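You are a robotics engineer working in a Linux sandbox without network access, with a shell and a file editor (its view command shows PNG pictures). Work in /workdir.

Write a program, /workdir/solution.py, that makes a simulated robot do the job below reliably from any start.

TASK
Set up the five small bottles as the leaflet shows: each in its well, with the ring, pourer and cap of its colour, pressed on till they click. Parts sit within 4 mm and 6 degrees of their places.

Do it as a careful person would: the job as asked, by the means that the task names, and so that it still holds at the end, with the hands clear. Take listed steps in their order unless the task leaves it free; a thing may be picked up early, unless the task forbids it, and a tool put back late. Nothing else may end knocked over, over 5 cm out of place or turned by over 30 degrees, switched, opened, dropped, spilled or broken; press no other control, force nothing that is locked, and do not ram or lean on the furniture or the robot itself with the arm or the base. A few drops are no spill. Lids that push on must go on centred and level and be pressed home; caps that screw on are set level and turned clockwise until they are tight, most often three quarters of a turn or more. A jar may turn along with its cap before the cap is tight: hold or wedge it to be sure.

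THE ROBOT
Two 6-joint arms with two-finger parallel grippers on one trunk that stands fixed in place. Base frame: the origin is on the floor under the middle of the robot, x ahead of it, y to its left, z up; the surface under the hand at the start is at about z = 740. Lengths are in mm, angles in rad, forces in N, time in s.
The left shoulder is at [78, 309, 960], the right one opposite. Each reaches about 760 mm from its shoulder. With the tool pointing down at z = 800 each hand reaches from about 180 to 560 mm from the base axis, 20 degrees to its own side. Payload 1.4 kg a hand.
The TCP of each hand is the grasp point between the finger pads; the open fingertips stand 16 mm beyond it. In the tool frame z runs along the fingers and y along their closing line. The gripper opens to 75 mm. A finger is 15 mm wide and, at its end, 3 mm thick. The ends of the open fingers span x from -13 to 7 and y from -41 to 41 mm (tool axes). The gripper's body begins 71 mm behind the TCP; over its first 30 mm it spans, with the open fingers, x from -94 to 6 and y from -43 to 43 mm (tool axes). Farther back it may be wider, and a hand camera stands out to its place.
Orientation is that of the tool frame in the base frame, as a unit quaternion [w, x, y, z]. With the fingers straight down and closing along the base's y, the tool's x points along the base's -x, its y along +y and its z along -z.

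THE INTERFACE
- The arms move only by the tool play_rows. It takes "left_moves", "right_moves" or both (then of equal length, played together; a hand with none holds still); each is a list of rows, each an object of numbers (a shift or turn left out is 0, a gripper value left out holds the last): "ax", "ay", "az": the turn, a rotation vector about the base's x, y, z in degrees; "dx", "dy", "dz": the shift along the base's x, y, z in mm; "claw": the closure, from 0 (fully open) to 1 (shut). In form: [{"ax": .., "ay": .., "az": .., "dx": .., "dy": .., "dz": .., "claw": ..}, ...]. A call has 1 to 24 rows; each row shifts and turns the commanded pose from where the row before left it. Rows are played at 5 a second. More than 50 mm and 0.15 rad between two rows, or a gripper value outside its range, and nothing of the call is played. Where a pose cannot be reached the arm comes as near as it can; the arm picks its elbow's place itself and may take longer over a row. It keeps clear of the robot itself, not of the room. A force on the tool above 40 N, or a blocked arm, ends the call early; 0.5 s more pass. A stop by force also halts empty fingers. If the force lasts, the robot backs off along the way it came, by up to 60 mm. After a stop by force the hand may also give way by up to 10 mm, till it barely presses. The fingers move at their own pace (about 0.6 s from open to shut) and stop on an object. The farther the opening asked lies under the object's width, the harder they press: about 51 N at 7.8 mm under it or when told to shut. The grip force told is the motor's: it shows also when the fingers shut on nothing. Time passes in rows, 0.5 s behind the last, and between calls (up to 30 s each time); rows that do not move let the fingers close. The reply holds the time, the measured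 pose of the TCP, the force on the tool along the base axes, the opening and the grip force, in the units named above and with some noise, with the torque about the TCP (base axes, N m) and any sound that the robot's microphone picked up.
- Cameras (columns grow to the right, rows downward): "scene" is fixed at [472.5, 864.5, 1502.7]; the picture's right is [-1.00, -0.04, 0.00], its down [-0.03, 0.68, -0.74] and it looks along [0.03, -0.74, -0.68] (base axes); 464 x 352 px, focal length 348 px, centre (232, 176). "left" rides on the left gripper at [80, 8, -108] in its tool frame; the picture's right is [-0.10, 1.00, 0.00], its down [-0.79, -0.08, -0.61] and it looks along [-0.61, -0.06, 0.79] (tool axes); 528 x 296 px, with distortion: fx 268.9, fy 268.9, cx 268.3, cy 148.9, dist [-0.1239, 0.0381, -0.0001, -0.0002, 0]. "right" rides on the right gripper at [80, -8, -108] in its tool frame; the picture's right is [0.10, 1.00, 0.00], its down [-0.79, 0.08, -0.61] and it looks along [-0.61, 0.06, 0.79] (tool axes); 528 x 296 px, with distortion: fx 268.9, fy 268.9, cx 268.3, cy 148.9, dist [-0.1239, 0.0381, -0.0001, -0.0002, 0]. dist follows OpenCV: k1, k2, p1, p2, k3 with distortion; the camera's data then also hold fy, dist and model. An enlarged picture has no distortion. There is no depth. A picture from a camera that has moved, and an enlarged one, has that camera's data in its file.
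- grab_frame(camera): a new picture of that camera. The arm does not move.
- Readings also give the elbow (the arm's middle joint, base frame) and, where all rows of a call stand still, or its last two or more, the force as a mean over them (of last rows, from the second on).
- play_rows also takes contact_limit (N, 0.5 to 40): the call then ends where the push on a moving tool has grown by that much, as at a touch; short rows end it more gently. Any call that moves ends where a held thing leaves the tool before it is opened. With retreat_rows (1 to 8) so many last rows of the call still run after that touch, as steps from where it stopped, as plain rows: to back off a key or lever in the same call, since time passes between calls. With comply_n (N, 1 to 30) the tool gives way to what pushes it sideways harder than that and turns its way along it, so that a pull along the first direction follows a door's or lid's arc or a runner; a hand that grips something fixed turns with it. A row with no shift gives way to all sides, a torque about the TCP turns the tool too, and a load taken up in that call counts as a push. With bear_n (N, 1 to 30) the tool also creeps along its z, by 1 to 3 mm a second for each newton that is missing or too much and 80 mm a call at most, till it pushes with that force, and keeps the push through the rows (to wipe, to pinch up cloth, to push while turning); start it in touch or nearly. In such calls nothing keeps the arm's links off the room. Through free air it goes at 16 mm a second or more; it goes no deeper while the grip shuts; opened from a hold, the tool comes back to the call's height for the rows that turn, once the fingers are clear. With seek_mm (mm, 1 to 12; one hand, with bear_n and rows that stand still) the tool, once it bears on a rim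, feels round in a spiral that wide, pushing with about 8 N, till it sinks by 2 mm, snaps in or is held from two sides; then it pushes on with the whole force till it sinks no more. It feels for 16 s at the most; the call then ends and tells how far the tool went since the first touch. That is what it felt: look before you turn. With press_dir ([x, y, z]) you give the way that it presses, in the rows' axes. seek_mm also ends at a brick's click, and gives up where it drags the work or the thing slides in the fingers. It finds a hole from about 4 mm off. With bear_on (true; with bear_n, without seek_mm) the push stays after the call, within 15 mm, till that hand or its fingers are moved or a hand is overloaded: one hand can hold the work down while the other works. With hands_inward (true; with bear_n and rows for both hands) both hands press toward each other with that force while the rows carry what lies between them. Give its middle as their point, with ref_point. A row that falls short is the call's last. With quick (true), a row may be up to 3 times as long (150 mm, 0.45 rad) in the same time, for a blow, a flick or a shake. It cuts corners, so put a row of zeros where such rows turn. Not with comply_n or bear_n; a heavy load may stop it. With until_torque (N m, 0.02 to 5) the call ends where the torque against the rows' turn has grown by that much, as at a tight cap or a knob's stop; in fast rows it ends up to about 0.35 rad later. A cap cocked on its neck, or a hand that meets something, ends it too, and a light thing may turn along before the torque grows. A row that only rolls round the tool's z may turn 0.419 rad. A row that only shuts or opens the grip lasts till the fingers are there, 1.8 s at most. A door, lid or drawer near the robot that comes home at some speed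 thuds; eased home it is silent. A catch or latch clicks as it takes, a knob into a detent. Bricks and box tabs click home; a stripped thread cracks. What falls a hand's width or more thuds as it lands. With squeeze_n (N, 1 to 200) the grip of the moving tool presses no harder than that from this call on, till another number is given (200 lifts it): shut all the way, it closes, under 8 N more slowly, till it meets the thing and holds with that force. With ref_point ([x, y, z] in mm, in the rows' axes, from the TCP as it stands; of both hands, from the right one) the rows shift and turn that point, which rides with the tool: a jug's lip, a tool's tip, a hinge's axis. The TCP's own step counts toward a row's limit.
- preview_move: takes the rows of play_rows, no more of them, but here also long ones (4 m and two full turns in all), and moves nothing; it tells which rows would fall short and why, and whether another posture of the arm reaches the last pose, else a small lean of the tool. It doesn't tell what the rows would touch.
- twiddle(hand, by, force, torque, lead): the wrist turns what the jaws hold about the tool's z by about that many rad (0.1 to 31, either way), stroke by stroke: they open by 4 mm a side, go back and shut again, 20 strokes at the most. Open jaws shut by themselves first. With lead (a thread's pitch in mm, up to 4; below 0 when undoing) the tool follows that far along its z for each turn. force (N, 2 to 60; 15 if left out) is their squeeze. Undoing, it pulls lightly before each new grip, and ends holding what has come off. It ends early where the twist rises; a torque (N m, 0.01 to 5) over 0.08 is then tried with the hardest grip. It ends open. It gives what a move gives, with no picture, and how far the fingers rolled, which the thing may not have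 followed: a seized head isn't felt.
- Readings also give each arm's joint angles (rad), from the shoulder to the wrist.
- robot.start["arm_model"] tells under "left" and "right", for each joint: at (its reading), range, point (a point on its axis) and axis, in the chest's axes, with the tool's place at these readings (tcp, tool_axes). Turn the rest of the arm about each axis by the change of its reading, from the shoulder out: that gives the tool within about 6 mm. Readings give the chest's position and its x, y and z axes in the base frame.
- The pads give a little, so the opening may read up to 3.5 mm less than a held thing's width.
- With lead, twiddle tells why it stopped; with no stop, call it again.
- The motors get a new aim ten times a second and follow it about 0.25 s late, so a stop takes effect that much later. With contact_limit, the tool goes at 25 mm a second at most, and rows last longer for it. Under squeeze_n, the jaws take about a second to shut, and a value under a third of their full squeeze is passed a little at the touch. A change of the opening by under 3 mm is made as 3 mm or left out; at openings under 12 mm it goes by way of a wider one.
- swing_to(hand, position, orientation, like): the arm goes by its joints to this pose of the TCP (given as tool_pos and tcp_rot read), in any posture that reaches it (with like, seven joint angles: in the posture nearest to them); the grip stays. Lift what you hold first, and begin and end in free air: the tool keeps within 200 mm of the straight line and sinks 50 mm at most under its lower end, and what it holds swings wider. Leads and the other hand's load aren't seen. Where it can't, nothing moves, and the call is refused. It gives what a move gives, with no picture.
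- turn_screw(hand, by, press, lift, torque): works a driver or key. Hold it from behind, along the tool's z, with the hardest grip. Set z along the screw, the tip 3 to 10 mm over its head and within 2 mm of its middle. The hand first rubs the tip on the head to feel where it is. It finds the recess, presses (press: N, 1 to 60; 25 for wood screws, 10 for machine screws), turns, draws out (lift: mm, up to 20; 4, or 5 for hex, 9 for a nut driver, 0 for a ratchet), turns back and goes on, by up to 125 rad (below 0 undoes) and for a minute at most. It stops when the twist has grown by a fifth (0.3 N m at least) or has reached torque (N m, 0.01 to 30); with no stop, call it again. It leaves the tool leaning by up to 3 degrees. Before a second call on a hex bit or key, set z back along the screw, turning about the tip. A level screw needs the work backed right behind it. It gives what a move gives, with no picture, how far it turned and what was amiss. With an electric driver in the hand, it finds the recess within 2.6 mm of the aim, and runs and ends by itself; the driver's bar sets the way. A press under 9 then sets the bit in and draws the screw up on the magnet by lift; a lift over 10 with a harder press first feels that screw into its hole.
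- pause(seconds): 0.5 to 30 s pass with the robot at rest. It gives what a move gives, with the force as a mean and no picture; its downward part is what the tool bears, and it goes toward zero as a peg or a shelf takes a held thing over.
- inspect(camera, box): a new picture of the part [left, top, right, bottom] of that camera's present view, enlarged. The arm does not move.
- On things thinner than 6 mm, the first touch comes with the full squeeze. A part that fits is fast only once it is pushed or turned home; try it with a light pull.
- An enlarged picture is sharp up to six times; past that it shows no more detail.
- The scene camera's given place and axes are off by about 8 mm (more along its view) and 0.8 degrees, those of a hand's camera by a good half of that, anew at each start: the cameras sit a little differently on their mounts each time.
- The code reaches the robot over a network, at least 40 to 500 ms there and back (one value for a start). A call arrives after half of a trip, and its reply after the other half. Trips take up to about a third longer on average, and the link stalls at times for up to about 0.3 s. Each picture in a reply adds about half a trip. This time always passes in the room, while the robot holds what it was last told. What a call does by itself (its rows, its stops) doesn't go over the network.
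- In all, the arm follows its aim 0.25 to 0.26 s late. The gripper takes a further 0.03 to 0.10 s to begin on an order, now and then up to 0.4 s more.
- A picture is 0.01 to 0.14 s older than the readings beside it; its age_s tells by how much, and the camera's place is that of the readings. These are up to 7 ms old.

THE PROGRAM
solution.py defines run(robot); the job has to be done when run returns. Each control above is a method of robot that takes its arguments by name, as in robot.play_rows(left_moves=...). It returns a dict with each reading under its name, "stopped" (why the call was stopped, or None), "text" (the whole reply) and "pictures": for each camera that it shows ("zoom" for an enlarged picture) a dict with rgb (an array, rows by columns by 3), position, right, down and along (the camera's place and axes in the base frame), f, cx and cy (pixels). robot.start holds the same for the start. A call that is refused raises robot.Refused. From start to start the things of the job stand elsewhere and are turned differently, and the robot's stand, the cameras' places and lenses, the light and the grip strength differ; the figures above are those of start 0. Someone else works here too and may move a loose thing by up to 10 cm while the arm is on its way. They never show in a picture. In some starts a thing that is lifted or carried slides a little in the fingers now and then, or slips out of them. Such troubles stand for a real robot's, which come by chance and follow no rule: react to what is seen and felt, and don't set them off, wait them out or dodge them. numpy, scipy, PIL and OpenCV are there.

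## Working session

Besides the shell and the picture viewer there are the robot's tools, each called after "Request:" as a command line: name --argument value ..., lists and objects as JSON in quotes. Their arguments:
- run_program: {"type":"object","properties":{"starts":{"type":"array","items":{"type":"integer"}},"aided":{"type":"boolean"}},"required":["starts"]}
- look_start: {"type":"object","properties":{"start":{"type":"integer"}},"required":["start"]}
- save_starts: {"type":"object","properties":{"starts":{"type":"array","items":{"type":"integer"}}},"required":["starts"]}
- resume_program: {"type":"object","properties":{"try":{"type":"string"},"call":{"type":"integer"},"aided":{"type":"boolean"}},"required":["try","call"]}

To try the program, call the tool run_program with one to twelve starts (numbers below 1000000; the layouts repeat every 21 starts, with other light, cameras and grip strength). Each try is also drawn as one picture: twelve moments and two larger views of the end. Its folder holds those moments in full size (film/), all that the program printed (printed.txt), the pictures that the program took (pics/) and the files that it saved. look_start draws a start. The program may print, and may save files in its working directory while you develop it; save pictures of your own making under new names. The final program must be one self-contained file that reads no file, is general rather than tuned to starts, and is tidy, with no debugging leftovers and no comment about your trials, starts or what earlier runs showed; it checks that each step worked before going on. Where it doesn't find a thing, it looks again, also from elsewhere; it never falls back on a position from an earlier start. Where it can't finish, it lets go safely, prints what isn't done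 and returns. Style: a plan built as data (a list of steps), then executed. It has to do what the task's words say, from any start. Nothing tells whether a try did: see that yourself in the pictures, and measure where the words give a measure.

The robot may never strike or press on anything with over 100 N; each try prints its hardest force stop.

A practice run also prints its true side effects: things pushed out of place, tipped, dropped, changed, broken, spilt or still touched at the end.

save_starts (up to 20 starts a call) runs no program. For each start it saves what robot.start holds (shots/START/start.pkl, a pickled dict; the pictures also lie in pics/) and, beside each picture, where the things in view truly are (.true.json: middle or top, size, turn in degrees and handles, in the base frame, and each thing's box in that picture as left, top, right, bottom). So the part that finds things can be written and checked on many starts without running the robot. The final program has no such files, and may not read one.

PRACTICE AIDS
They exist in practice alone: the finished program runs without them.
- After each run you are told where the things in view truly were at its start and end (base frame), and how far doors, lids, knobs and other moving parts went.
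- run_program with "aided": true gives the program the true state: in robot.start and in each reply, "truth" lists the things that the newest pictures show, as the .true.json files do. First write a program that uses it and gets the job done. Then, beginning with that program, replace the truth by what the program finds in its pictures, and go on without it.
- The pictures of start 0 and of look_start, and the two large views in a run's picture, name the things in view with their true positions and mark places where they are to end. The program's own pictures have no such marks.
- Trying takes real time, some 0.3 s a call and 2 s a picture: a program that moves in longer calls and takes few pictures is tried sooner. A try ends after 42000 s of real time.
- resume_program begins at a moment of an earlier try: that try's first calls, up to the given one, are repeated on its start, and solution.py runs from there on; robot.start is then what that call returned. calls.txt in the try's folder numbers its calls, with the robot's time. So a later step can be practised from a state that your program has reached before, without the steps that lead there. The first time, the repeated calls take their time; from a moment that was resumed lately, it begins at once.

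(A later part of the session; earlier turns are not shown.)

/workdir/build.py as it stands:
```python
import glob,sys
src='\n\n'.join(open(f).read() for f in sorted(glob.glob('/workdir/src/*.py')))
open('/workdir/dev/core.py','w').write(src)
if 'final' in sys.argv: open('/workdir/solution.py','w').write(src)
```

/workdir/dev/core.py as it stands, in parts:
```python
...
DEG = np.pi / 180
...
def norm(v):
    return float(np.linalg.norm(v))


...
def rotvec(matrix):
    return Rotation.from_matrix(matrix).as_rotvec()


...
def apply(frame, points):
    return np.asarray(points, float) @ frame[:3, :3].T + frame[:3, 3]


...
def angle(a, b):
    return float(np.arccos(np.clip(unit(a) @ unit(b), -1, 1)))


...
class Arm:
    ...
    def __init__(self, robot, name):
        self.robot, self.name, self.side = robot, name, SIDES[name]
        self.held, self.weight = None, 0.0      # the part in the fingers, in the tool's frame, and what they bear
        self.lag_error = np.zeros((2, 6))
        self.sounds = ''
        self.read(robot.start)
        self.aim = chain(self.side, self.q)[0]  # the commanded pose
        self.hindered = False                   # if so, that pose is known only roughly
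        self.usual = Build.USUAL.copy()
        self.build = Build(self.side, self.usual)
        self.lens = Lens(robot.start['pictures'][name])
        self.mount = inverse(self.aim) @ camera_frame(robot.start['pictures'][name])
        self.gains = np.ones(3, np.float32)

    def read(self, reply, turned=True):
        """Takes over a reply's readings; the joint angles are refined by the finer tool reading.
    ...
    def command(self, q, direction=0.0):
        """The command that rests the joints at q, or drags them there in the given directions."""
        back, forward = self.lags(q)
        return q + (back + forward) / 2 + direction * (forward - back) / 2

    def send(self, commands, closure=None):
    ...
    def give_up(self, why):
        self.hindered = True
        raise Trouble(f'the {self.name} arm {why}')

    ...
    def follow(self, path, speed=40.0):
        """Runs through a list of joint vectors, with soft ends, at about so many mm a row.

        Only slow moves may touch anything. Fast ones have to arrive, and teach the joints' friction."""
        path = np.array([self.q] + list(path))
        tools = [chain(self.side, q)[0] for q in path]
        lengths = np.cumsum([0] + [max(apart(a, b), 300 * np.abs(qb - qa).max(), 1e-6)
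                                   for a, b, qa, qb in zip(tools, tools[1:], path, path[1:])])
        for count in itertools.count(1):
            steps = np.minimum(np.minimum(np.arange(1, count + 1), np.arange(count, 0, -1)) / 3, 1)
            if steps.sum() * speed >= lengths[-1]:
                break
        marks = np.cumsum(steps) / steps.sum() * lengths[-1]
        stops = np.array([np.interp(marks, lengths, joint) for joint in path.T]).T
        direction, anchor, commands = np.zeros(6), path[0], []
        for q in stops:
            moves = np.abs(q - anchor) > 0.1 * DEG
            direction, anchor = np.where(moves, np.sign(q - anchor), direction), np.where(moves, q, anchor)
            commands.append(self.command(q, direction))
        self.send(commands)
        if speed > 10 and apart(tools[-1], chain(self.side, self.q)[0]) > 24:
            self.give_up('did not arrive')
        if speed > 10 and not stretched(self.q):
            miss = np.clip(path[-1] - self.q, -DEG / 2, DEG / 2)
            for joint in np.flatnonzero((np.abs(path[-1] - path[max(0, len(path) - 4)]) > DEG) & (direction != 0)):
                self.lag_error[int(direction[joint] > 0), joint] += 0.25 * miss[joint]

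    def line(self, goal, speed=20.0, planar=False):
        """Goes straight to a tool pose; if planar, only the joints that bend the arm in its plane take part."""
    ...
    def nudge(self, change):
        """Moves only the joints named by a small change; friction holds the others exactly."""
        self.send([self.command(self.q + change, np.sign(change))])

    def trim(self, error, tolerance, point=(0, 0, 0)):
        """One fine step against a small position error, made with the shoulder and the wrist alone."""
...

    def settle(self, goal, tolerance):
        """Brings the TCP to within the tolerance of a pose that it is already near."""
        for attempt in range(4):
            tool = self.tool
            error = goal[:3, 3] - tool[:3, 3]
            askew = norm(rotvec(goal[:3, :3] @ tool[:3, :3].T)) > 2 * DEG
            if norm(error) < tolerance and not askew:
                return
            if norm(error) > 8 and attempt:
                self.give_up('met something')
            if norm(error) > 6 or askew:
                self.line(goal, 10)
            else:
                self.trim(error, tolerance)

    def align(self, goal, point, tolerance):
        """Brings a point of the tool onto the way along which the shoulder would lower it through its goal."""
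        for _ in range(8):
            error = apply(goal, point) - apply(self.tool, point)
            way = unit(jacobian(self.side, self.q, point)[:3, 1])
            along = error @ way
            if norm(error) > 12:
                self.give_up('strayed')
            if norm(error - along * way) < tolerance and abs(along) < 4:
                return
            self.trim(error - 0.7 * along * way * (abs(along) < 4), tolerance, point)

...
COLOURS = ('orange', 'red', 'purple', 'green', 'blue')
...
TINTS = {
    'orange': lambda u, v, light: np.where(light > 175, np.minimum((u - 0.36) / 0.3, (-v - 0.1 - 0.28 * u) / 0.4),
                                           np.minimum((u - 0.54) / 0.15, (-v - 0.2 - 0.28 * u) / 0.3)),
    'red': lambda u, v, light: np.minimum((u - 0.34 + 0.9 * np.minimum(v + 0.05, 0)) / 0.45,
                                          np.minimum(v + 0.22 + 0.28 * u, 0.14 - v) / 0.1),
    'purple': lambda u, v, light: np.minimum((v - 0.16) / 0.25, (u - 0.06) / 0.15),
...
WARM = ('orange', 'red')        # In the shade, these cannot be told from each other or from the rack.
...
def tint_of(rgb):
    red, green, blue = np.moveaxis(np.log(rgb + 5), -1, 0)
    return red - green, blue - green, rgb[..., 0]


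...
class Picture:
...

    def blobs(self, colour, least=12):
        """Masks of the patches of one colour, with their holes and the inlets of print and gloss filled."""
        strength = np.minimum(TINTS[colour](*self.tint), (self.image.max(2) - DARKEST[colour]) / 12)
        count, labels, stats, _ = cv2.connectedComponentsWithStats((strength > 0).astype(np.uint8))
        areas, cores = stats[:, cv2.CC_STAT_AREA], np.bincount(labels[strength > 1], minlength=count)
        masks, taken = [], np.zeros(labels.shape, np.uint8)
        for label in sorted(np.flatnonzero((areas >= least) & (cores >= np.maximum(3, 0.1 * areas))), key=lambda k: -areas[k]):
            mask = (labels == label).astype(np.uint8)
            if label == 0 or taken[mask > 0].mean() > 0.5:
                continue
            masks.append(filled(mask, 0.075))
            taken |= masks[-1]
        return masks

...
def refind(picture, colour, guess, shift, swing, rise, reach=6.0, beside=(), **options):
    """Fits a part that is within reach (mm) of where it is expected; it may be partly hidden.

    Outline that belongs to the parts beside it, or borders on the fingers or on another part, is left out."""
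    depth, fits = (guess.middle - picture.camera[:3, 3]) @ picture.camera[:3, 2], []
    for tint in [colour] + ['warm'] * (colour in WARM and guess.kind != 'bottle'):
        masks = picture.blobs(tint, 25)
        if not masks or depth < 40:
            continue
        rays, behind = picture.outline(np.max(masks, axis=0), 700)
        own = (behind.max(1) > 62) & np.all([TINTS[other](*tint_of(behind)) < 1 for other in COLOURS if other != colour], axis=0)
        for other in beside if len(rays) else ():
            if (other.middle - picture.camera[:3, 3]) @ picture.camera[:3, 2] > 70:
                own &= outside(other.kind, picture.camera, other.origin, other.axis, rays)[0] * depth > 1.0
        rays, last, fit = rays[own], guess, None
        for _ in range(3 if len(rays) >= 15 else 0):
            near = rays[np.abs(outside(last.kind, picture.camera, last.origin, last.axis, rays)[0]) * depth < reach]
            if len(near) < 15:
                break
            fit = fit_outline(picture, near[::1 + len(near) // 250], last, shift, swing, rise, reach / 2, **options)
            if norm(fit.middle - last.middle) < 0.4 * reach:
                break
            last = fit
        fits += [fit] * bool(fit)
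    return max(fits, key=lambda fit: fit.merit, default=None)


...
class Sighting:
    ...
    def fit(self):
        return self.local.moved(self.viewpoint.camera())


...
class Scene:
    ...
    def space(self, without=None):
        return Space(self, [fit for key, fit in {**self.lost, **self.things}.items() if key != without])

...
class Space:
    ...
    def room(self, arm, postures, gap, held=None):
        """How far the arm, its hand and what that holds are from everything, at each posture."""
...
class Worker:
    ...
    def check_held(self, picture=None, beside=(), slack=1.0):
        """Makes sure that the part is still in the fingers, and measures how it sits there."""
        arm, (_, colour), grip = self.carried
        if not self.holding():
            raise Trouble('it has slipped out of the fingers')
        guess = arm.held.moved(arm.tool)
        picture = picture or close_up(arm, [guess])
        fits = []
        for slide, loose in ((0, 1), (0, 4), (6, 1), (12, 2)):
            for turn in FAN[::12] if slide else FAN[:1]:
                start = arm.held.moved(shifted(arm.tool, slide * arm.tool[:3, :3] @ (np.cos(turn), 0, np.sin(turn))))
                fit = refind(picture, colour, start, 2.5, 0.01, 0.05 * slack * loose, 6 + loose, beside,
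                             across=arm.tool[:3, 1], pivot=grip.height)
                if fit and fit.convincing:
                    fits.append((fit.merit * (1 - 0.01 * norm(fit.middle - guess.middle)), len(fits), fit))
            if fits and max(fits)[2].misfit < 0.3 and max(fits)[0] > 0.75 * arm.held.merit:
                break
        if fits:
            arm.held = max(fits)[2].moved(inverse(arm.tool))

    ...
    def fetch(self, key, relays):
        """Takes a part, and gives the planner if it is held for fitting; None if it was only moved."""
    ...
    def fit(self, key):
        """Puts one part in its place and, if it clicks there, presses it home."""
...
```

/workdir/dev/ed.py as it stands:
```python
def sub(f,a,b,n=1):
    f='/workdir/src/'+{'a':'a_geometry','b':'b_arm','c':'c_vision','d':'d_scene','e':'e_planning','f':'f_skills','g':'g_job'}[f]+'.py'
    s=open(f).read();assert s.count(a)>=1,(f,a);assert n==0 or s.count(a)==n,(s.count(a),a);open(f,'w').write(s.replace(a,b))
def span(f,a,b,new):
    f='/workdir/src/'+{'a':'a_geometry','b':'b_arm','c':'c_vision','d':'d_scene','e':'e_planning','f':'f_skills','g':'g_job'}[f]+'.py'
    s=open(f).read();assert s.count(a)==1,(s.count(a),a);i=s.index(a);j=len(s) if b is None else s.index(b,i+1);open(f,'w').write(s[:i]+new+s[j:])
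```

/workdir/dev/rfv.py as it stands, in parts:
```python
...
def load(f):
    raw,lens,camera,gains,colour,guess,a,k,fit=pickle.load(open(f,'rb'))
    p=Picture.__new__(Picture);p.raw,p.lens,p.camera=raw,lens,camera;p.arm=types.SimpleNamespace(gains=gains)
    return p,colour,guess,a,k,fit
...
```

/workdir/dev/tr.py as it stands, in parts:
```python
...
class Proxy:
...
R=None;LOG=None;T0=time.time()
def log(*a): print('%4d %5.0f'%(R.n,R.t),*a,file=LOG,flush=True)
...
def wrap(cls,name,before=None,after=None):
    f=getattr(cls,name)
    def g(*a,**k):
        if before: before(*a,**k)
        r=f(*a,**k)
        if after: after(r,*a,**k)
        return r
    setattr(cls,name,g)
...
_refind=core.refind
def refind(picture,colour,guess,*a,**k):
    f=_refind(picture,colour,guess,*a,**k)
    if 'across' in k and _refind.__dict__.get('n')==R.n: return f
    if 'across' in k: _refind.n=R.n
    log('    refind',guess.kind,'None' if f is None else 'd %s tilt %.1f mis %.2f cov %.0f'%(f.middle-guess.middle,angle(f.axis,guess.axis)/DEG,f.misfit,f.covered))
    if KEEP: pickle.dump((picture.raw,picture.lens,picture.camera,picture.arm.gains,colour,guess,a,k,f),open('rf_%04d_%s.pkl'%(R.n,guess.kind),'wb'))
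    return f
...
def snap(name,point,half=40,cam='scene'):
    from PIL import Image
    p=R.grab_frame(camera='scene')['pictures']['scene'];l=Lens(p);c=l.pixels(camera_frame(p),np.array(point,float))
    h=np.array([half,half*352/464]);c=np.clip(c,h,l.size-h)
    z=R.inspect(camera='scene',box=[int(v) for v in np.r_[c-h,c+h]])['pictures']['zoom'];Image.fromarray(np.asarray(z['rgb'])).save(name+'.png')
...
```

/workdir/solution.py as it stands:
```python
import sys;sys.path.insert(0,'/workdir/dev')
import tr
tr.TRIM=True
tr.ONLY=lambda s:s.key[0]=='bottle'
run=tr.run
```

Request:
run_program --starts '[37,51,47,38]'

```text
start 37: the program ran to its end; ended at 402 s after 328 calls; force stops 0; side effects: none; picture: runs/053_start37/film.png
truly, at the start (base frame, mm): small vodka bottle middle [414.0, -173.0, 817.0], turned 171.0 degrees; orange neck ring middle [366.0, 210.0, 748.0], turned 119.0 degrees; small schnapps bottle middle [487.0, 484.0, 817.0], turned 127.0 degrees; red neck ring middle [400.0, 442.0, 748.0], turned 2.0 degrees; small puree bottle middle [532.0, -93.0, 817.0], turned -76.0 degrees; purple neck ring middle [405.0, 107.0, 748.0], turned -117.0 degrees; small cordial bottle middle [609.0, 568.0, 817.0], turned -63.0 degrees; green neck ring middle [395.0, 275.0, 748.0], turned -40.0 degrees; small syrup bottle middle [631.0, 461.0, 817.0], turned 119.0 degrees; blue neck ring middle [479.0, 320.0, 748.0], turned -164.0 degrees; orange pourer middle [441.0, -46.0, 753.0], turned 115.0 degrees; orange dust cap middle [341.0, 130.0, 749.0], turned 178.0 degrees; red pourer middle [275.0, 110.0, 752.0], turned 93.0 degrees; red dust cap middle [447.0, 246.0, 749.0], turned 83.0 degrees; purple pourer middle [369.0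, -83.0, 753.0], turned 100.0 degrees; purple dust cap middle [348.0, 319.0, 749.0], turned 40.0 degrees
truly, at the end (base frame, mm): small vodka bottle middle [582.0, 328.0, 823.0], turned -132.0 degrees; orange neck ring middle [366.0, 210.0, 748.0], turned 119.0 degrees; small schnapps bottle middle [564.0, 258.0, 823.0], turned 99.0 degrees; red neck ring middle [400.0, 442.0, 748.0], turned 2.0 degrees; small puree bottle middle [545.0, 189.0, 823.0], turned -50.0 degrees; purple neck ring middle [405.0, 107.0, 748.0], turned -117.0 degrees; small cordial bottle middle [526.0, 120.0, 823.0], turned -110.0 degrees; green neck ring middle [395.0, 275.0, 748.0], turned -40.0 degrees; small syrup bottle middle [508.0, 50.0, 823.0], turned 74.0 degrees; blue neck ring middle [479.0, 320.0, 748.0], turned -164.0 degrees; orange pourer middle [441.0, -46.0, 753.0], turned 115.0 degrees; orange dust cap middle [341.0, 130.0, 749.0], turned 178.0 degrees; red dust cap middle [447.0, 246.0, 749.0], turned 83.0 degrees; purple dust cap middle [348.0, 319.0, 749.0], turned 40.0 degrees; green dust cap middle [704.0, 410.0, 749.0], turned -173.0 degrees; blue dust cap middle [415.0, 351.0, 749.0], turned 3.0 degrees
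[276] the green bottle did not go in; lining it up again
[328] Not done: the orange ring, the red ring, the purple ring, the green ring, the blue ring, the orange pourer, the red pourer, the purple pourer, the green pourer, the blue pourer, the orange cap, the red cap, the purple cap, the green cap, the blue cap
calls 328 sim 402 real 384 cpu 54

start 51: the program ran to its end; ended at 392 s after 336 calls; force stops 0; side effects: none; picture: runs/053_start51/film.png
truly, at the start (base frame, mm): small vodka bottle middle [539.0, -286.0, 817.0], turned 137.0 degrees; orange neck ring middle [386.0, 195.0, 748.0], turned -173.0 degrees; small schnapps bottle middle [619.0, 412.0, 817.0], turned -74.0 degrees; red neck ring middle [462.0, 597.0, 748.0], turned 129.0 degrees; small puree bottle middle [555.0, -190.0, 817.0], turned -170.0 degrees; purple neck ring middle [334.0, 136.0, 748.0], turned 5.0 degrees; small cordial bottle middle [479.0, 495.0, 817.0], turned -79.0 degrees; green neck ring middle [427.0, 297.0, 748.0], turned -121.0 degrees; small syrup bottle middle [544.0, 553.0, 817.0], turned -72.0 degrees; blue neck ring middle [362.0, 370.0, 748.0], turned -85.0 degrees; orange pourer middle [216.0, -239.0, 752.0], turned 116.0 degrees; orange dust cap middle [448.0, 425.0, 749.0], turned 134.0 degrees; red pourer middle [234.0, -50.0, 753.0], turned 25.0 degrees; red dust cap middle [623.0, 274.0, 749.0], turned -85.0 degrees; purple pourer middle [255.0, 49.0, 752.0], turned -62.0 degrees; purple dust cap middle [386.0, 474.0, 749.0], turned 145.0 degrees
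truly, at the end (base frame, mm): small vodka bottle middle [547.0, 292.0, 823.0], turned -173.0 degrees; orange neck ring middle [386.0, 195.0, 748.0], turned -173.0 degrees; small schnapps bottle middle [528.0, 223.0, 823.0], turned -94.0 degrees; red neck ring middle [462.0, 597.0, 748.0], turned 129.0 degrees; small puree bottle middle [509.0, 153.0, 823.0], turned -144.0 degrees; small cordial bottle middle [491.0, 84.0, 823.0], turned -131.0 degrees; green neck ring middle [427.0, 297.0, 748.0], turned -121.0 degrees; small syrup bottle middle [472.0, 14.0, 823.0], turned -137.0 degrees; blue neck ring middle [362.0, 370.0, 748.0], turned -85.0 degrees; orange dust cap middle [448.0, 425.0, 749.0], turned 134.0 degrees; red pourer middle [234.0, -50.0, 753.0], turned 25.0 degrees; red dust cap middle [623.0, 274.0, 749.0], turned -85.0 degrees; purple dust cap middle [386.0, 474.0, 749.0], turned 145.0 degrees; blue pourer middle [477.0, -130.0, 753.0], turned -97.0 degrees; blue dust cap middle [527.0, 359.0, 750.0], turned 155.0 degrees; green plug middle [244.0, -674.0, 747.0], turned -105.0 degrees
[336] Not done: the orange ring, the red ring, the purple ring, the green ring, the blue ring, the orange pourer, the red pourer, the purple pourer, the green pourer, the blue pourer, the orange cap, the red cap, the purple cap, the green cap, the blue cap
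calls 336 sim 392 real 367 cpu 63

start 47: the program ran to its end; ended at 464 s after 351 calls; force stops 0; side effects: none; picture: runs/053_start47/film.png
truly, at the start (base frame, mm): small vodka bottle middle [527.0, -216.0, 817.0], turned 52.0 degrees; orange neck ring middle [392.0, 333.0, 748.0], turned -40.0 degrees; small schnapps bottle middle [400.0, 221.0, 817.0], turned 111.0 degrees; red neck ring middle [500.0, 427.0, 748.0], turned 136.0 degrees; small puree bottle middle [601.0, -100.0, 817.0], turned -75.0 degrees; purple neck ring middle [468.0, 316.0, 748.0], turned 56.0 degrees; small cordial bottle middle [463.0, 662.0, 817.0], turned -141.0 degrees; green neck ring middle [599.0, 454.0, 748.0], turned 141.0 degrees; small syrup bottle middle [702.0, 361.0, 817.0], turned 127.0 degrees; blue neck ring middle [422.0, 515.0, 748.0], turned -45.0 degrees; orange pourer middle [468.0, -166.0, 753.0], turned -10.0 degrees; orange dust cap middle [649.0, 289.0, 749.0], turned -113.0 degrees; red pourer middle [383.0, -238.0, 752.0], turned 111.0 degrees; red dust cap middle [311.0, 243.0, 749.0], turned -7.0 degrees; purple pourer middle [306.0, 72.0, 752.0], turned -175.0 degrees; purple dust cap middle [275.0, 99.0, 749.0], turned 39.0 degrees
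truly, at the end (base frame, mm): small vodka bottle middle [582.0, 329.0, 823.0], turned 105.0 degrees; orange neck ring middle [392.0, 333.0, 748.0], turned -40.0 degrees; small schnapps bottle middle [563.0, 258.0, 823.0], turned 120.0 degrees; red neck ring middle [500.0, 427.0, 748.0], turned 136.0 degrees; small puree bottle middle [545.0, 188.0, 823.0], turned -53.0 degrees; purple neck ring middle [468.0, 316.0, 748.0], turned 56.0 degrees; small cordial bottle middle [526.0, 119.0, 823.0], turned 155.0 degrees; green neck ring middle [599.0, 454.0, 748.0], turned 141.0 degrees; small syrup bottle middle [508.0, 50.0, 823.0], turned 92.0 degrees; blue neck ring middle [422.0, 515.0, 748.0], turned -45.0 degrees; orange pourer middle [468.0, -166.0, 753.0], turned -10.0 degrees; orange dust cap middle [649.0, 289.0, 749.0], turned -113.0 degrees; red pourer middle [383.0, -238.0, 752.0], turned 111.0 degrees; red dust cap middle [311.0, 243.0, 749.0], turned -7.0 degrees; purple pourer middle [306.0, 72.0, 752.0], turned -175.0 degrees; purple dust cap middle [275.0, 99.0, 749.0], turned 39.0 degrees
[206] the red bottle: the left arm was stopped: stopped in row 6 (left hand): the held thing left the tool; the commanded pose is now the measured one
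[351] Not done: the orange ring, the red ring, the purple ring, the green ring, the blue ring, the orange pourer, the red pourer, the purple pourer, the green pourer, the blue pourer, the orange cap, the red cap, the purple cap, the green cap, the blue cap
calls 351 sim 464 real 416 cpu 71

start 38: the program ran to its end; ended at 490 s after 319 calls; force stops 0; side effects: none; picture: runs/053_start38/film.png
truly, at the start (base frame, mm): small vodka bottle middle [541.0, -329.0, 817.0], turned -122.0 degrees; orange neck ring middle [453.0, 222.0, 748.0], turned -167.0 degrees; small schnapps bottle middle [690.0, 456.0, 817.0], turned 51.0 degrees; red neck ring middle [563.0, 302.0, 748.0], turned -59.0 degrees; small puree bottle middle [494.0, -228.0, 817.0], turned -83.0 degrees; purple neck ring middle [348.0, 169.0, 748.0], turned 91.0 degrees; small cordial bottle middle [423.0, 328.0, 817.0], turned -74.0 degrees; green neck ring middle [536.0, 403.0, 748.0], turned -120.0 degrees; small syrup bottle middle [677.0, 306.0, 817.0], turned -13.0 degrees; blue neck ring middle [395.0, 117.0, 748.0], turned 7.0 degrees; orange dust cap middle [490.0, 283.0, 749.0], turned -34.0 degrees; red pourer middle [413.0, -176.0, 753.0], turned -143.0 degrees; red dust cap middle [273.0, -51.0, 749.0], turned -156.0 degrees; purple pourer middle [266.0, -345.0, 753.0], turned -87.0 degrees; purple dust cap middle [631.0, 237.0, 749.0], turned -174.0 degrees; green pourer middle [585.0, -176.0, 753.0], turned 76.0 degrees
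truly, at the end (base frame, mm): small vodka bottle middle [583.0, 185.0, 823.0], turned -76.0 degrees; orange neck ring middle [453.0, 222.0, 748.0], turned -167.0 degrees; small schnapps bottle middle [564.0, 117.0, 823.0], turned 18.0 degrees; red neck ring middle [563.0, 302.0, 748.0], turned -59.0 degrees; small puree bottle middle [546.0, 46.0, 823.0], turned -57.0 degrees; purple neck ring middle [348.0, 169.0, 748.0], turned 91.0 degrees; small cordial bottle middle [526.0, -22.0, 823.0], turned -113.0 degrees; green neck ring middle [536.0, 403.0, 748.0], turned -120.0 degrees; small syrup bottle middle [508.0, -91.0, 823.0], turned -55.0 degrees; blue neck ring middle [395.0, 117.0, 748.0], turned 7.0 degrees; orange pourer middle [569.0, -400.0, 753.0], turned 145.0 degrees; orange dust cap middle [490.0, 283.0, 749.0], turned -34.0 degrees; red pourer middle [413.0, -176.0, 753.0], turned -143.0 degrees; red dust cap middle [273.0, -51.0, 749.0], turned -156.0 degrees; purple pourer middle [266.0, -345.0, 753.0], turned -87.0 degrees; purple dust cap middle [631.0, 237.0, 749.0], turned -174.0 degrees
[319] Not done: the orange ring, the red ring, the purple ring, the green ring, the blue ring, the orange pourer, the red pourer, the purple pourer, the green pourer, the blue pourer, the orange cap, the red cap, the purple cap, the green cap, the blue cap
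calls 319 sim 490 real 421 cpu 58
```

```bash
cd /workdir; for s in 51 47 37; do echo == $s; grep -E "nudge.*w3.5|hover|lowered|!!|sight" runs/053_start$s/trace.txt | cut -c1-175 | sed 's/  */ /g; s/nudge //; s/w3.5//; s/want/w/g;s/got/g/g' | head -48; done; awk '($1>=195 && $1<=240)' runs/053_start47/trace.txt | grep -v nudge| cut -c1-150
```

```text
== 51
 177 184 sight [0. 0. 0.] held bottle [140.1 0.4 28.9] ax [-98 -1 -18] mis 0.15 cov 80
 179 186 left  j2 w 0.16 g 0.02 lag -0.23>-0.33 | j4 w -0.27 g -0.29 lag -4.79>-4.98 | j5 w -1.11 g -1.07 lag -0.07>-0.57 |
 179 186 hover [ 2.5 0.1 33.2] lean 7.2 
 183 196 lowered True [-0.3 -0. -1.2]
 208 226 sight [0. 0. 0.] held bottle [111.8 -0.3 95.9] ax [-77 0 -64] mis 0.14 cov 96
 211 229 sight [0. 0. 0.] held bottle [111.8 0.7 95.8] ax [-77 0 -64] mis 0.09 cov 104
 212 230 hover [ 1.8 -0.6 32.6] lean 7.6 
 216 239 lowered True [-1.4 0. 0. ]
 244 270 sight [0. 0. 0.] held bottle [120.2 0.4 72.8] ax [-87 -1 -50] mis 0.12 cov 101
 246 272 left  j2 w -0.09 g -0.29 lag -2.38>-2.13 | j4 w 0.25 g 0.10 lag -3.72>-2.51 |
 246 272 hover [ 3.6 -1.4 34.6] lean 7.2 
 250 281 lowered True [-3.5 0.8 -0.4]
 277 314 sight [0. 0. 0.] held bottle [113.8 0.5 95.4] ax [-78 0 -63] mis 0.11 cov 74
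 280 316 sight [0. 0. 0.] held bottle [114.1 0.5 95.4] ax [-78 0 -63] mis 0.07 cov 71
 282 318 left  j2 w 0.06 g 0.17 lag -2.25>-0.55 | j4 w -0.08 g -0.31 lag -2.62>-3.07 | j5 w 0.17 g 0.32 lag 0.07>0.12 |
 283 319 left  j2 w -0.08 g -0.19 lag -0.55>-2.35 | j4 w 0.12 g 0.16 lag -3.07>-2.22 | j5 w -0.15 g -0.39 lag 0.12>-0.35 |
 284 320 left  j4 w -0.13 g -0.07 lag -2.22>-3.36 | j5 w 0.21 g 0.46 lag -0.35>0.02 |
 285 320 left  j5 w -0.22 g -0.59 lag 0.02>-0.22 |
 286 321 left  j5 w 0.35 g 0.44 lag -0.22>0.18 |
 286 321 hover [ 1.5 -0.3 31.2] lean 7.5 
 290 330 lowered True [-2.4 1.5 0.2]
 317 366 sight [0. 0. 0.] held bottle [112.4 0.4 96.8] ax [-77 0 -64] mis 0.01 cov 88
 320 368 sight [0. 0. 0.] held bottle [112.5 0.3 97. ] ax [-77 0 -64] mis 0.05 cov 78
 322 370 left  j2 w -0.09 g -0.32 lag -1.49>-2.30 | j4 w 0.26 g 0.43 lag -3.07>-2.17 | j5 w 0.29 g 0.04 lag -0.11>0.52 |
 323 371 left  j2 w 0.15 g 0.04 lag -2.30>-0.16 | j4 w -0.18 g -0.62 lag -2.17>-2.74 | j5 w 0.19 g 0.35 lag 0.52>0.11 |
 324 371 left  j4 w 0.39 g 0.18 lag -2.74>-1.81 |
 325 372 left  j4 w 0.24 g 0.13 lag -1.81>-1.92 |
 325 372 hover [ 2.9 -1.6 34.7] lean 7.3 
 329 381 lowered True [-1.7 0. 0. ]
 336 392 !! Not done: the orange ring, the red ring, the purple ring, the green ring, the blue ring, the orange pourer, the red pourer, the purple pourer, the green pourer, 
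== 47
 178 216 sight [0. 0. 0.] held bottle [136.8 -0.1 52.8] ax [-94 1 -34] mis 0.08 cov 78
 181 219 sight [0. 0. 0.] held bottle [136.7 -1. 52.7] ax [-94 1 -34] mis 0.09 cov 76
 183 221 left  j2 w 0.06 g 0.08 lag -1.33>-0.44 | j4 w -0.11 g 0.02 lag -4.66>-4.45 | j5 w 0.19 g 0.18 lag 0.04>0.61 | j6 w 0.00 g 0.12 la
 183 221 hover [ 1.5 -0.3 31.9] lean 7.9 
 187 231 lowered True [-2.2 -1.2 -2.4]
 206 254 !! the red bottle: the left arm was stopped: stopped in row 6 (left hand): the held thing left the tool; the commanded pose is now the measured one
 229 285 sight [0. 0. 0.] held bottle [ 93.4 -0.5 115.1] ax [-65 0 -76] mis 0.17 cov 101
 231 288 left  j4 w -0.16 g -0.39 lag -2.62>-2.17 | j5 w -0.69 g -0.69 lag 0.07>-0.54 |
 232 288 left  j2 w -0.08 g -0.25 lag -1.39>-2.31 | j4 w 0.22 g 0.07 lag -2.17>-1.04 |
 232 288 hover [ 2.9 0.3 33.4] lean 7.5 
 236 298 lowered True [-1.4 1.1 -2.1]
 259 328 sight [0. 0. 0.] held bottle [127.3 1.5 76.2] ax [-87 -1 -50] mis 0.25 cov 86
 261 331 left  j5 w -0.60 g -0.81 lag -0.10>-0.37 |
 262 332 left  j4 w -0.13 g -0.22 lag -3.24>-3.63 | j5 w 0.18 g 0.41 lag -0.37>0.30 |
 263 333 left  j2 w -0.09 g -0.07 lag -1.43>-2.37 | j4 w 0.09 g 0.36 lag -3.63>-2.84 | j5 w -0.20 g -0.22 lag 0.30>-0.56 |
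 264 334 left  j4 w -0.22 g -0.27 lag -2.84>-3.68 |
 264 334 hover [ 1.5 -0.1 30.2] lean 7.6 
 268 343 lowered True [-3.3 1.2 -1.5]
 294 380 sight [0. 0. 0.] held bottle [110.7 0. 98. ] ax [-77 0 -64] mis 0.34 cov 86
 297 384 sight [0. 0. 0.] held bottle [110.1 0.1 98.6] ax [-76 0 -65] mis 0.33 cov 82
 299 387 left  j4 w -0.26 g -0.62 lag -1.61>-2.71 |
 300 388 left  j2 w -0.13 g -0.09 lag -1.27>-2.43 | j4 w 0.44 g 0.79 lag -2.71>-2.20 |
 301 388 left  j2 w 0.13 g 0.17 lag -2.43>-0.35 | j4 w -0.33 g -0.50 lag -2.20>-2.90 |
 302 390 left  j2 w -0.07 g -0.12 lag -0.35>-2.34 | j4 w 0.16 g 0.62 lag -2.90>-2.29 |
 303 390 left  j2 w 0.15 g 0.12 lag -2.34>-0.28 | j4 w -0.44 g -0.91 lag -2.29>-2.60 |
 304 391 left  j2 w -0.16 g -0.08 lag -0.28>-2.47 | j4 w 0.46 g 0.93 lag -2.60>-2.31 |
 305 392 left  j2 w 0.15 g 0.20 lag -2.47>-0.36 | j4 w -0.47 g -0.77 lag -2.31>-2.76 |
 306 393 left  j2 w -0.14 g -0.23 lag -0.36>-2.30 | j4 w 0.27 g 0.63 lag -2.76>-2.18 |
 306 393 hover [-0.6 -0. 31.3] lean 7.8 
 310 403 lowered True [-2.4 1.1 -1.1]
 335 438 sight [0. 0. 0.] held bottle [113.5 -0.6 95.7] ax [-78 0 -63] mis 0.23 cov 89
 338 441 sight [0. 0. 0.] held bottle [113.7 -1.8 96. ] ax [-78 0 -63] mis 0.25 cov 92
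 340 443 left  j5 w 0.51 g 0.38 lag 0.10>0.74 |
 340 443 hover [ 1.1 -1.3 31.7] lean 7.8 
 344 453 lowered True [-2.8 1.2 -0.9]
 351 464 !! Not done: the orange ring, the red ring, the purple ring, the green ring, the blue ring, the orange pourer, the red pourer, the purple pourer, the green pourer, 
== 37
 169 191 sight [0. 0. 0.] held bottle [112.3 0.3 95.7] ax [-77 0 -64] mis 0.10 cov 105
 172 193 sight [0. 0. 0.] held bottle [112.5 0.6 95.9] ax [-77 0 -64] mis 0.11 cov 104
 173 194 hover [ 1.4 -0.4 30.9] lean 7.7 
 177 203 lowered True [-1.1 -0.5 -0.7]
 200 231 sight [0. 0. 0.] held bottle [113. 1.8 95.7] ax [-77 -1 -64] mis 0.00 cov 105
 202 233 left  j2 w 0.12 g 0.15 lag -2.58>-0.25 | j4 w -0.38 g -0.52 lag -3.76>-3.24 | j5 w 0.43 g 0.60 lag 0.03>0.29 |
 203 234 left  j2 w -0.09 g -0.19 lag -0.25>-2.44 | j4 w 0.18 g 0.82 lag -3.24>-2.46 | j5 w -0.15 g -0.13 lag 0.29>-0.38 |
 204 235 left  j2 w 0.21 g 0.15 lag -2.44>-0.16 | j4 w -0.64 g -0.98 lag -2.46>-3.03 | j5 w 0.00 g 0.15 lag -0.38>-0.10 |
 205 236 left  j2 w -0.13 g -0.12 lag -0.16>-2.54 | j3 w 0.00 g -0.20 lag -0.94>-0.73 | j4 w 0.32 g 0.71 lag -3.03>-2.22 | j5 w -0.19 g -0
 206 237 left  j2 w 0.10 g 0.21 lag -2.54>-0.32 | j4 w -0.22 g -0.56 lag -2.22>-3.04 | j5 w 0.14 g 0.15 lag -0.17>0.45 |
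 207 238 left  j2 w -0.12 g -0.18 lag -0.32>-2.47 | j3 w 0.00 g -0.16 lag -0.99>-0.76 | j4 w 0.28 g 1.03 lag -3.04>-2.57 |
 208 239 left  j2 w 0.22 g 0.28 lag -2.47>-0.28 | j4 w -0.59 g -0.79 lag -2.57>-3.17 |
 209 239 left  j2 w -0.11 g -0.07 lag -0.28>-2.57 | j3 w 0.00 g -0.30 lag -0.82>-0.63 | j4 w 0.28 g 0.99 lag -3.17>-2.52 |
 209 239 hover [-0.4 0.6 32.3] lean 8.3 
 213 249 lowered True [-1.7 0.7 -0.7]
 240 278 sight [0. 0. 0.] held bottle [110.2 2. 95.4] ax [-77 -1 -64] mis 0.26 cov 66
 241 280 hover [ 0.9 -0.1 29.8] lean 8.1 
 245 289 lowered True [-2.3 0.8 -0.8]
 268 319 sight [0. 0. 0.] held bottle [112.4 0.1 97.7] ax [-76 0 -64] mis 0.32 cov 87
 271 322 sight [0. 0. 0.] held bottle [121.3 1.7 90. ] ax [-84 -2 -54] mis 0.38 cov 72
 273 326 left  j2 w -0.14 g -0.05 lag -2.62>-2.49 | j4 w 0.19 g 0.81 lag -4.13>-2.70 | j5 w -0.52 g -0.54 lag 0.09>-0.38 |
 274 327 left  j2 w -0.20 g -0.05 lag -2.49>-2.55 | j4 w -0.65 g -0.74 lag -2.70>-4.04 |
 274 327 hover [ 2.1 -0.3 31.1] lean 7.8 
 276 331 lowered False [ 8.7 -2.9 16.8]
 276 331 !! the green bottle did not go in; lining it up again
 281 336 sight [0. 0. 0.] held bottle [113.8 0.4 95.8] ax [-78 0 -63] mis 0.28 cov 85
 283 338 left  j2 w -0.12 g -0.09 lag -2.65>-2.52 | j4 w 0.27 g 0.78 lag -3.41>-2.13 |
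 284 339 left  j2 w 0.14 g 0.26 lag -2.52>-0.38 | j4 w -0.49 g -0.59 lag -2.13>-3.36 |
 284 339 hover [ 1.7 -0.3 29.8] lean 7.9 
 288 348 lowered True [-0.9 0.2 0.2]
 312 378 sight [0. 0. 0.] held bottle [110.7 -0.1 96.7] ax [-76 0 -65] mis 0.07 cov 80
 315 380 sight [0. 0. 0.] held bottle [110.5 0. 96.8] ax [-77 0 -64] mis 0.08 cov 76
 317 382 left  j5 w -0.25 g -0.37 lag 0.07>-0.24 |
 317 382 hover [ 0.8 -1.1 31. ] lean 7.8 
 321 392 lowered True [-1. 1.4 -0.3]
 328 402 !! Not done: the orange ring, the red ring, the purple ring, the green ring, the blue ring, the orange pourer, the red pourer, the purple pourer, the green pourer, 
 197   243  measure bottle [400.9 219.9 740. ] ax [  0   0 100] mis 0.13 cov 223 was [400.3 221.7 740. ]
 200   247  last look [ 13.6 -15.7 147.5  -0.9  90.9   0.3]
 201   247     refind bottle d [-1.   0.8 -0.7] tilt 0.2 mis 0.20 cov 89
 203   250  reached err [-0.5  0.1 -0.3] turn 0.3
 204   252    shut 24.5
 205   252     refind bottle d [-1.1  0.7 -0.8] tilt 0.5 mis 0.09 cov 89
 206   254    >> stopped in row 6 (left hand): the held thing left the tool; the commanded pose is now the measured one
 206   254    give up was stopped: stopped in row 6 (left hand): the held thing left the tool; the commanded pose is now the measured one q [ 13.2 -11
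 206   254 !! the red bottle: the left arm was stopped: stopped in row 6 (left hand): the held thing left the tool; the commanded pose is now the meas
 209   258 search ('bottle', 'red')
 213   263  found bottle [395.3 219.6 740. ] ax [  0   0 100] mis 0.05 cov 213
 213   263 pick ('bottle', 'red') left 40 c0.3 gap42 
 217   269  measure bottle [397.  221.7 740. ] ax [  0   0 100] mis 0.11 cov 223 was [395.3 219.6 740. ]
 220   273  last look [ 13.3 -10.4 136.5  14.7  90.5   0.5]
 221   273     refind bottle d [-1.1  1.  -0.3] tilt 0.2 mis 0.13 cov 85
 223   277  reached err [ 0.4 -0.   0.1] turn 0.3
 224   278    shut 24.5
 225   278     refind bottle d [-0.9 -0.1 -0.9] tilt 0.2 mis 0.20 cov 95
 226   280  picked gap 24.5 bottle [ 92.8  -0.5 115.1] ax [-64   0 -77] mis 0.20 cov 95
 226   280 put_in
 229   285     refind bottle d [ 0.1 -0.  -0.4] tilt 0.5 mis 0.17 cov 101
 229   285  sight [0. 0. 0.] held bottle [ 93.4  -0.5 115.1] ax [-65   0 -76] mis 0.17 cov 101
 232   288  hover [ 2.9  0.3 33.4] lean 7.5 
 236   298  lowered True [-1.4  1.1 -2.1]
```

```bash
cd /workdir/dev; python3 - <<'E'
s=open('tr.py').read()
s=s.replace("    if 'across' in k and _refind.__dict__.get('n')==R.n: return f\n","    if 'across' in k and _refind.__dict__.get('n')==R.n:\n        if f and f.convincing: log('       alt d %s tilt %.1f mis %.2f cov %.0f'%(f.middle-_refind.g.middle,angle(f.axis,guess.axis)/DEG,f.misfit,f.covered))\n        return f\n").replace("_refind.n=R.n\n","_refind.n=R.n;_refind.g=guess\n")
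open('tr.py','w').write(s)
E
python3 rfv.py ../pics/rf.png ../runs/053_start37/rf_0{268,271,281,240}_bottle.pkl ../runs/053_start47/rf_0{294,259}_bottle.pkl
```

```text
(no output)
```

View /workdir/pics/rf.png

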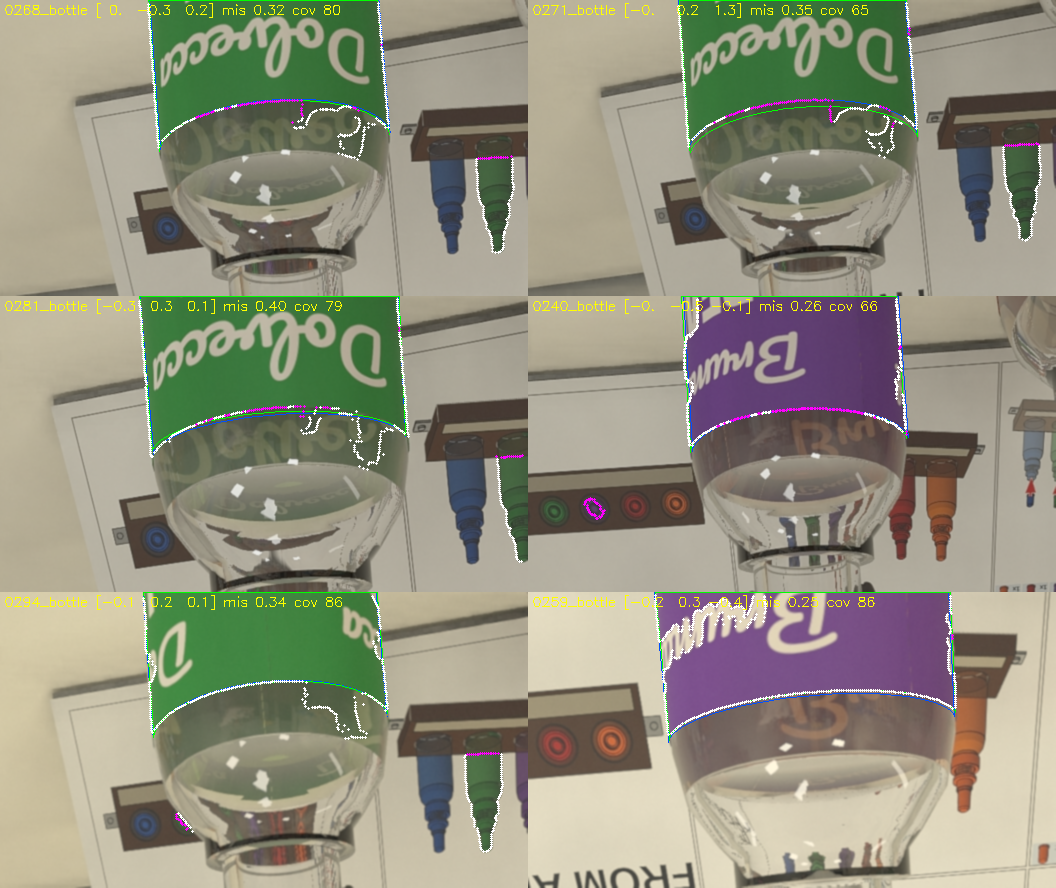

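```bash
cd /workdir/dev; cat > /tmp/e5.py <<'E'
import sys;sys.path.insert(0,'/workdir/dev')
from ed import *
sub('c',"def blobs(self, colour, least=12):","def blobs(self, colour, least=12, faintest=0.0):")
sub('c',"cv2.connectedComponentsWithStats((strength > 0).astype(np.uint8))","cv2.connectedComponentsWithStats((strength > faintest).astype(np.uint8))")
sub('c',"""    for tint in [colour] + ['warm'] * (colour in WARM and guess.kind != 'bottle'):
        masks = picture.blobs(tint, 25)
""","""    label = guess.kind == 'bottle'      # Its back shows faintly through the glass, and no finger covers it.
    for tint, faintest in [(colour, 0)] + ([(colour, 0.95)] if label else [('warm', 0)] * (colour in WARM)):
        masks = picture.blobs(tint, 25, faintest)
""")
sub('c',"""        own = (behind.max(1) > 62) & np.all([TINTS[other](*tint_of(behind)) < 1 for other in COLOURS if other != colour], axis=0)
""","""        own = np.all([TINTS[other](*tint_of(behind)) < 1 for other in COLOURS if other != colour], axis=0)
        own &= (behind.max(1) > 62) | label
""")
sub('f',"(1 - 0.01 * norm(fit.middle - guess.middle))","(1 - 0.018 * norm(fit.middle - guess.middle))")
sub('b',"""        self.send([self.command(self.q + change, np.sign(change))])
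""","""        start, way = self.q, np.sign(change)
        self.send([self.command(start + change - way * self.overshoot, way)])
        self.overshoot = np.clip(self.overshoot + 0.7 * way * (self.q - start - change), -0.3 * DEG, 0.5 * DEG)
""")
sub('b',"""        self.lag_error = np.zeros((2, 6))
""","""        self.lag_error, self.overshoot = np.zeros((2, 6)), np.zeros(6)
""")
sub('b',"""        self.send(commands)
        if speed > 10 and apart""","""        self.overshoot = np.zeros(6)
        self.send(commands)
        if speed > 10 and apart""")
sub('b',"for _ in range(8):\n            error = apply(goal, point)","for _ in range(12):\n            error = apply(goal, point)")
E
python3 /tmp/e5.py; cd ..; python3 build.py; cd dev; cat > t24.py <<'E'
from rfv import *
import glob
rows=[]
for f in sorted(glob.glob('../runs/053*/rf_*bottle.pkl')+glob.glob('../runs/052_start[56]*/rf_*bottle.pkl')):
    p,colour,guess,a,k,old=load(f)
    new=refind(p,colour,guess,*a,**k)
    if not(new and old): print(f,new,old);continue
    rows.append((bool(k),old.misfit,new.misfit,old.covered,new.covered,norm(new.middle-old.middle)))
    if rows[-1][-1]>1.5:
        s=lambda x:'none' if x is None else '%s t%.0f m%.2f c%.0f'%(x.middle-guess.middle,angle(x.axis,guess.axis)/DEG,x.misfit,x.covered)
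        print(f[8:],colour,'held' if k else '','old',s(old),'new',s(new))
r=np.array(rows);np.set_printoptions(precision=2)
for h in (0,1): print(h,(r[:,0]==h).sum(),np.median(r[r[:,0]==h],0),np.percentile(r[r[:,0]==h],90,axis=0))
E
python3 t24.py; cd ..; awk '($1>=1060 && $1<=1140)' runs/052_start37/trace.txt | grep -v "refind" | cut -c1-200 | head -32; echo; awk '($1>=920 && $1<=965)' runs/052_start63/trace.txt | cut -c1-200
```

```text
052_start63/rf_0240_bottle.pkl purple  old [1.  0.  0.9] t0 m0.33 c70 new [-1.3 -0.   1.1] t0 m0.29 c80
052_start63/rf_0286_bottle.pkl green held old [-0.2 -0.2 -0.6] t0 m0.45 c59 new [-0.3 -0.2 -2.3] t0 m0.01 c102
053_start37/rf_0281_bottle.pkl green held old [-0.3  0.3  0.1] t1 m0.40 c79 new [ 2.  -1.3  2.1] t6 m0.01 c102
0 62 [  0.     0.14   0.12 147.73 183.01   0.04] [  0.     0.29   0.27 212.65 237.18   0.33]
1 81 [ 1.    0.12  0.1  88.63 98.12  0.02] [  1.     0.34   0.25 104.53 108.09   0.08]
1060  1337  reached err [-0.3  0.8 -0.2] turn 0.2
1061  1338    shut 16.3
1063  1340    push 12 [533.4 180.5 945.8]
1064  1341    >> heard: snap
1064  1341    push 16 [533.3 180.5 944.1]
1067  1345 ===== fit ('cap', 'green') real 1054
1067  1345 pick ('cap', 'green') left -55 c4.9 gap35 relay
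1071  1352  measure cap [716.1 399.9 749.3] ax [-99 -10  -3] mis 0.11 cov 70 was [717.2 401.4 749.3]
1073  1355  last look [-9.5 74.5 35.3 30.2 90.4 -2.4]
1074  1355  drift [ 0.2 -1.6 -0. ]
1078  1359    give up met something q [-9.2 75.3 36.2 29.  90.4 -2.2] tool [692.5 396.7 777. ] gap 35.0
1078  1359 !! the green cap: the left arm met something
1081  1363 pick ('cap', 'green') left -55 c5.8 gap35 relay
1085  1367  measure cap [715.7 401.4 749.3] ax [-99 -10  -3] mis 0.12 cov 72 was [716.1 399.9 749.3]
1087  1370  last look [-9.5 74.4 35.1 30.3 90.3 -2.1]
1094  1377  reached err [ 0.6 -0.4  0.4] turn 0.2
1095  1379    shut 16.1
1096  1380  picked gap 16.1 cap [-18.7  -0.   24.7] ax [ 82   0 -58] mis 1.00 cov 0
1096  1380 put_down
1103  1394  left at cap [390.2 -83.6 749.3] ax [ 65 -76  -3] mis 1.00 cov 0
1103  1394 pick ('cap', 'green') right 72 c0.3 gap35 
1109  1407  measure cap [ 408.9 -113.4  749.3] ax [-63  78  -3] mis 0.06 cov 104 was [390.2 -83.6 749.3]
1111  1408  measure cap [ 408.9 -113.4  749.3] ax [-63  78  -3] mis 0.05 cov 105 was [ 408.9 -113.4  749.3]
1111  1408 !! the green cap: it lies differently now
1111  1408 pick ('cap', 'green') right 82 c0.7 gap35 
1116  1417  measure cap [ 410.4 -113.3  749.3] ax [-63  78  -3] mis 0.09 cov 96 was [ 408.9 -113.4  749.3]
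1118  1419  last look [ 42.8  38.7 100.4  39.6  98.  -84.6]
1122  1423  reached err [ 0.7  0.3 -0.5] turn 0.5
1123  1424    shut 15.6
1125  1426  picked gap 15.6 cap [21.7 -0.5 15.1] ax [-99   1 -17] mis 0.17 cov 82
1125  1426 put_in
1129  1434  sight [3.7 1.6 0.7] held cap [22.3 -0.2 15.1] ax [-99   1 -16] mis 0.12 cov 58

 920  1268    shut 20.5
 922  1270    push 12 [547.1 -58.  923.4]
 923  1271    push 16 [546.6 -58.4 922.3]
 924  1272    push 20 [545.7 -59.5 921.4]
 925  1273    >> heard: snap
 925  1273    push 23 [543.7 -60.5 917.8]
 928  1278 ===== fit ('cap', 'orange') real 938
 928  1278 pick ('cap', 'orange') left 0e c4.0 gap49 relay
 933  1288  measure cap [728.1 325.1 749.3] ax [37 93 -3] mis 0.10 cov 85 was [730.  325.9 749.3]
 935  1292  last look [ -6.4  75.5  40.4  16.4  74.9 -14.5]
 936  1292     refind cap d [ 3.  -8.6 -1.1] tilt 2.0 mis 0.05 cov 65
 936  1292  drift [ 3.  -8.6 -1.1]
 939  1296    give up met something q [ -5.6  78.   35.9  17.9  75.8 -13.6] tool [740.7 334.6 785.3] gap 48.6
 939  1296 !! the orange cap: the left arm met something
 942  1300 pick ('cap', 'orange') left 0e c4.3 gap49 relay
 946  1305  measure cap [727.6 325.8 749.3] ax [37 93 -3] mis 0.20 cov 73 was [728.1 325.1 749.3]
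 948  1308  last look [ -6.3  74.9  41.6  15.6  74.8 -14.3]
 949  1308     refind cap d [ 4.2 -8.  -1.2] tilt 1.4 mis 0.05 cov 66
 949  1308  drift [ 4.2 -8.  -1.2]
 957  1318  reached err [-1.6  0.9 -3.6] turn 1.2
 958  1319    shut 31.1
 959  1320  picked gap 30.8 cap [  6.  -14.5  11.5] ax [  0 100  -1] mis 1.00 cov 0
 959  1320 put_down
 965  1332  left at cap [405.1 148.8 749.3] ax [66 75 -3] mis 1.00 cov 0
 965  1332 pick ('cap', 'orange') left 72 c0.2 gap35 
```

```bash
cd /workdir/dev; cat > /tmp/e6.py <<'E'
import sys;sys.path.insert(0,'/workdir/dev')
from ed import *
span('b','    def settle(','    def align(','''    def settle(self, goal, tolerance):
        """Brings the TCP to within the tolerance of a pose that it is already near."""
        for attempt in range(6):
            tool = self.tool
            error = goal[:3, 3] - tool[:3, 3]
            askew = norm(rotvec(goal[:3, :3] @ tool[:3, :3].T)) > 2.5 * DEG
            if norm(error) < tolerance and not askew:
                return
            if norm(error) > (22, 18, 12, 8, 6, 6)[attempt]:
                self.give_up('met something')
            if askew and attempt < 2:
                self.line(goal, 10)
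            else:
                self.trim(error, tolerance)

''')
sub('b',"-0.3 * DEG, 0.5 * DEG)","-0.6 * DEG, 0.5 * DEG)")
E
python3 /tmp/e6.py; cd ..; python3 build.py; cat > solution.py <<'E'
import sys;sys.path.insert(0,'/workdir/dev')
import tr,core,numpy as np
from collections import defaultdict
tr.TRIM=True
def run(robot):
    w=tr.load(robot,'/workdir/runs/052_start63/ck_0928.pkl')
    for a in w.arms: a.overshoot=np.zeros(6)
    k=[0]
    def after(r,a,g,t):
        k[0]+=1
        if k[0]<=2: tr.snap('s%d'%k[0],a.tool[:3,3]+(0,0,40),70);tr.log('room',w.scene.space(('cap','orange')).room(a,[a.q],a.gap),'F',tr.R.last.get('left_ft_force'))
    tr.wrap(core.Arm,'settle',None,after)
    try: w.fetch(('cap','orange'),0)
    except core.Trouble as e: print(e)
E
```

```text
(no output)
```

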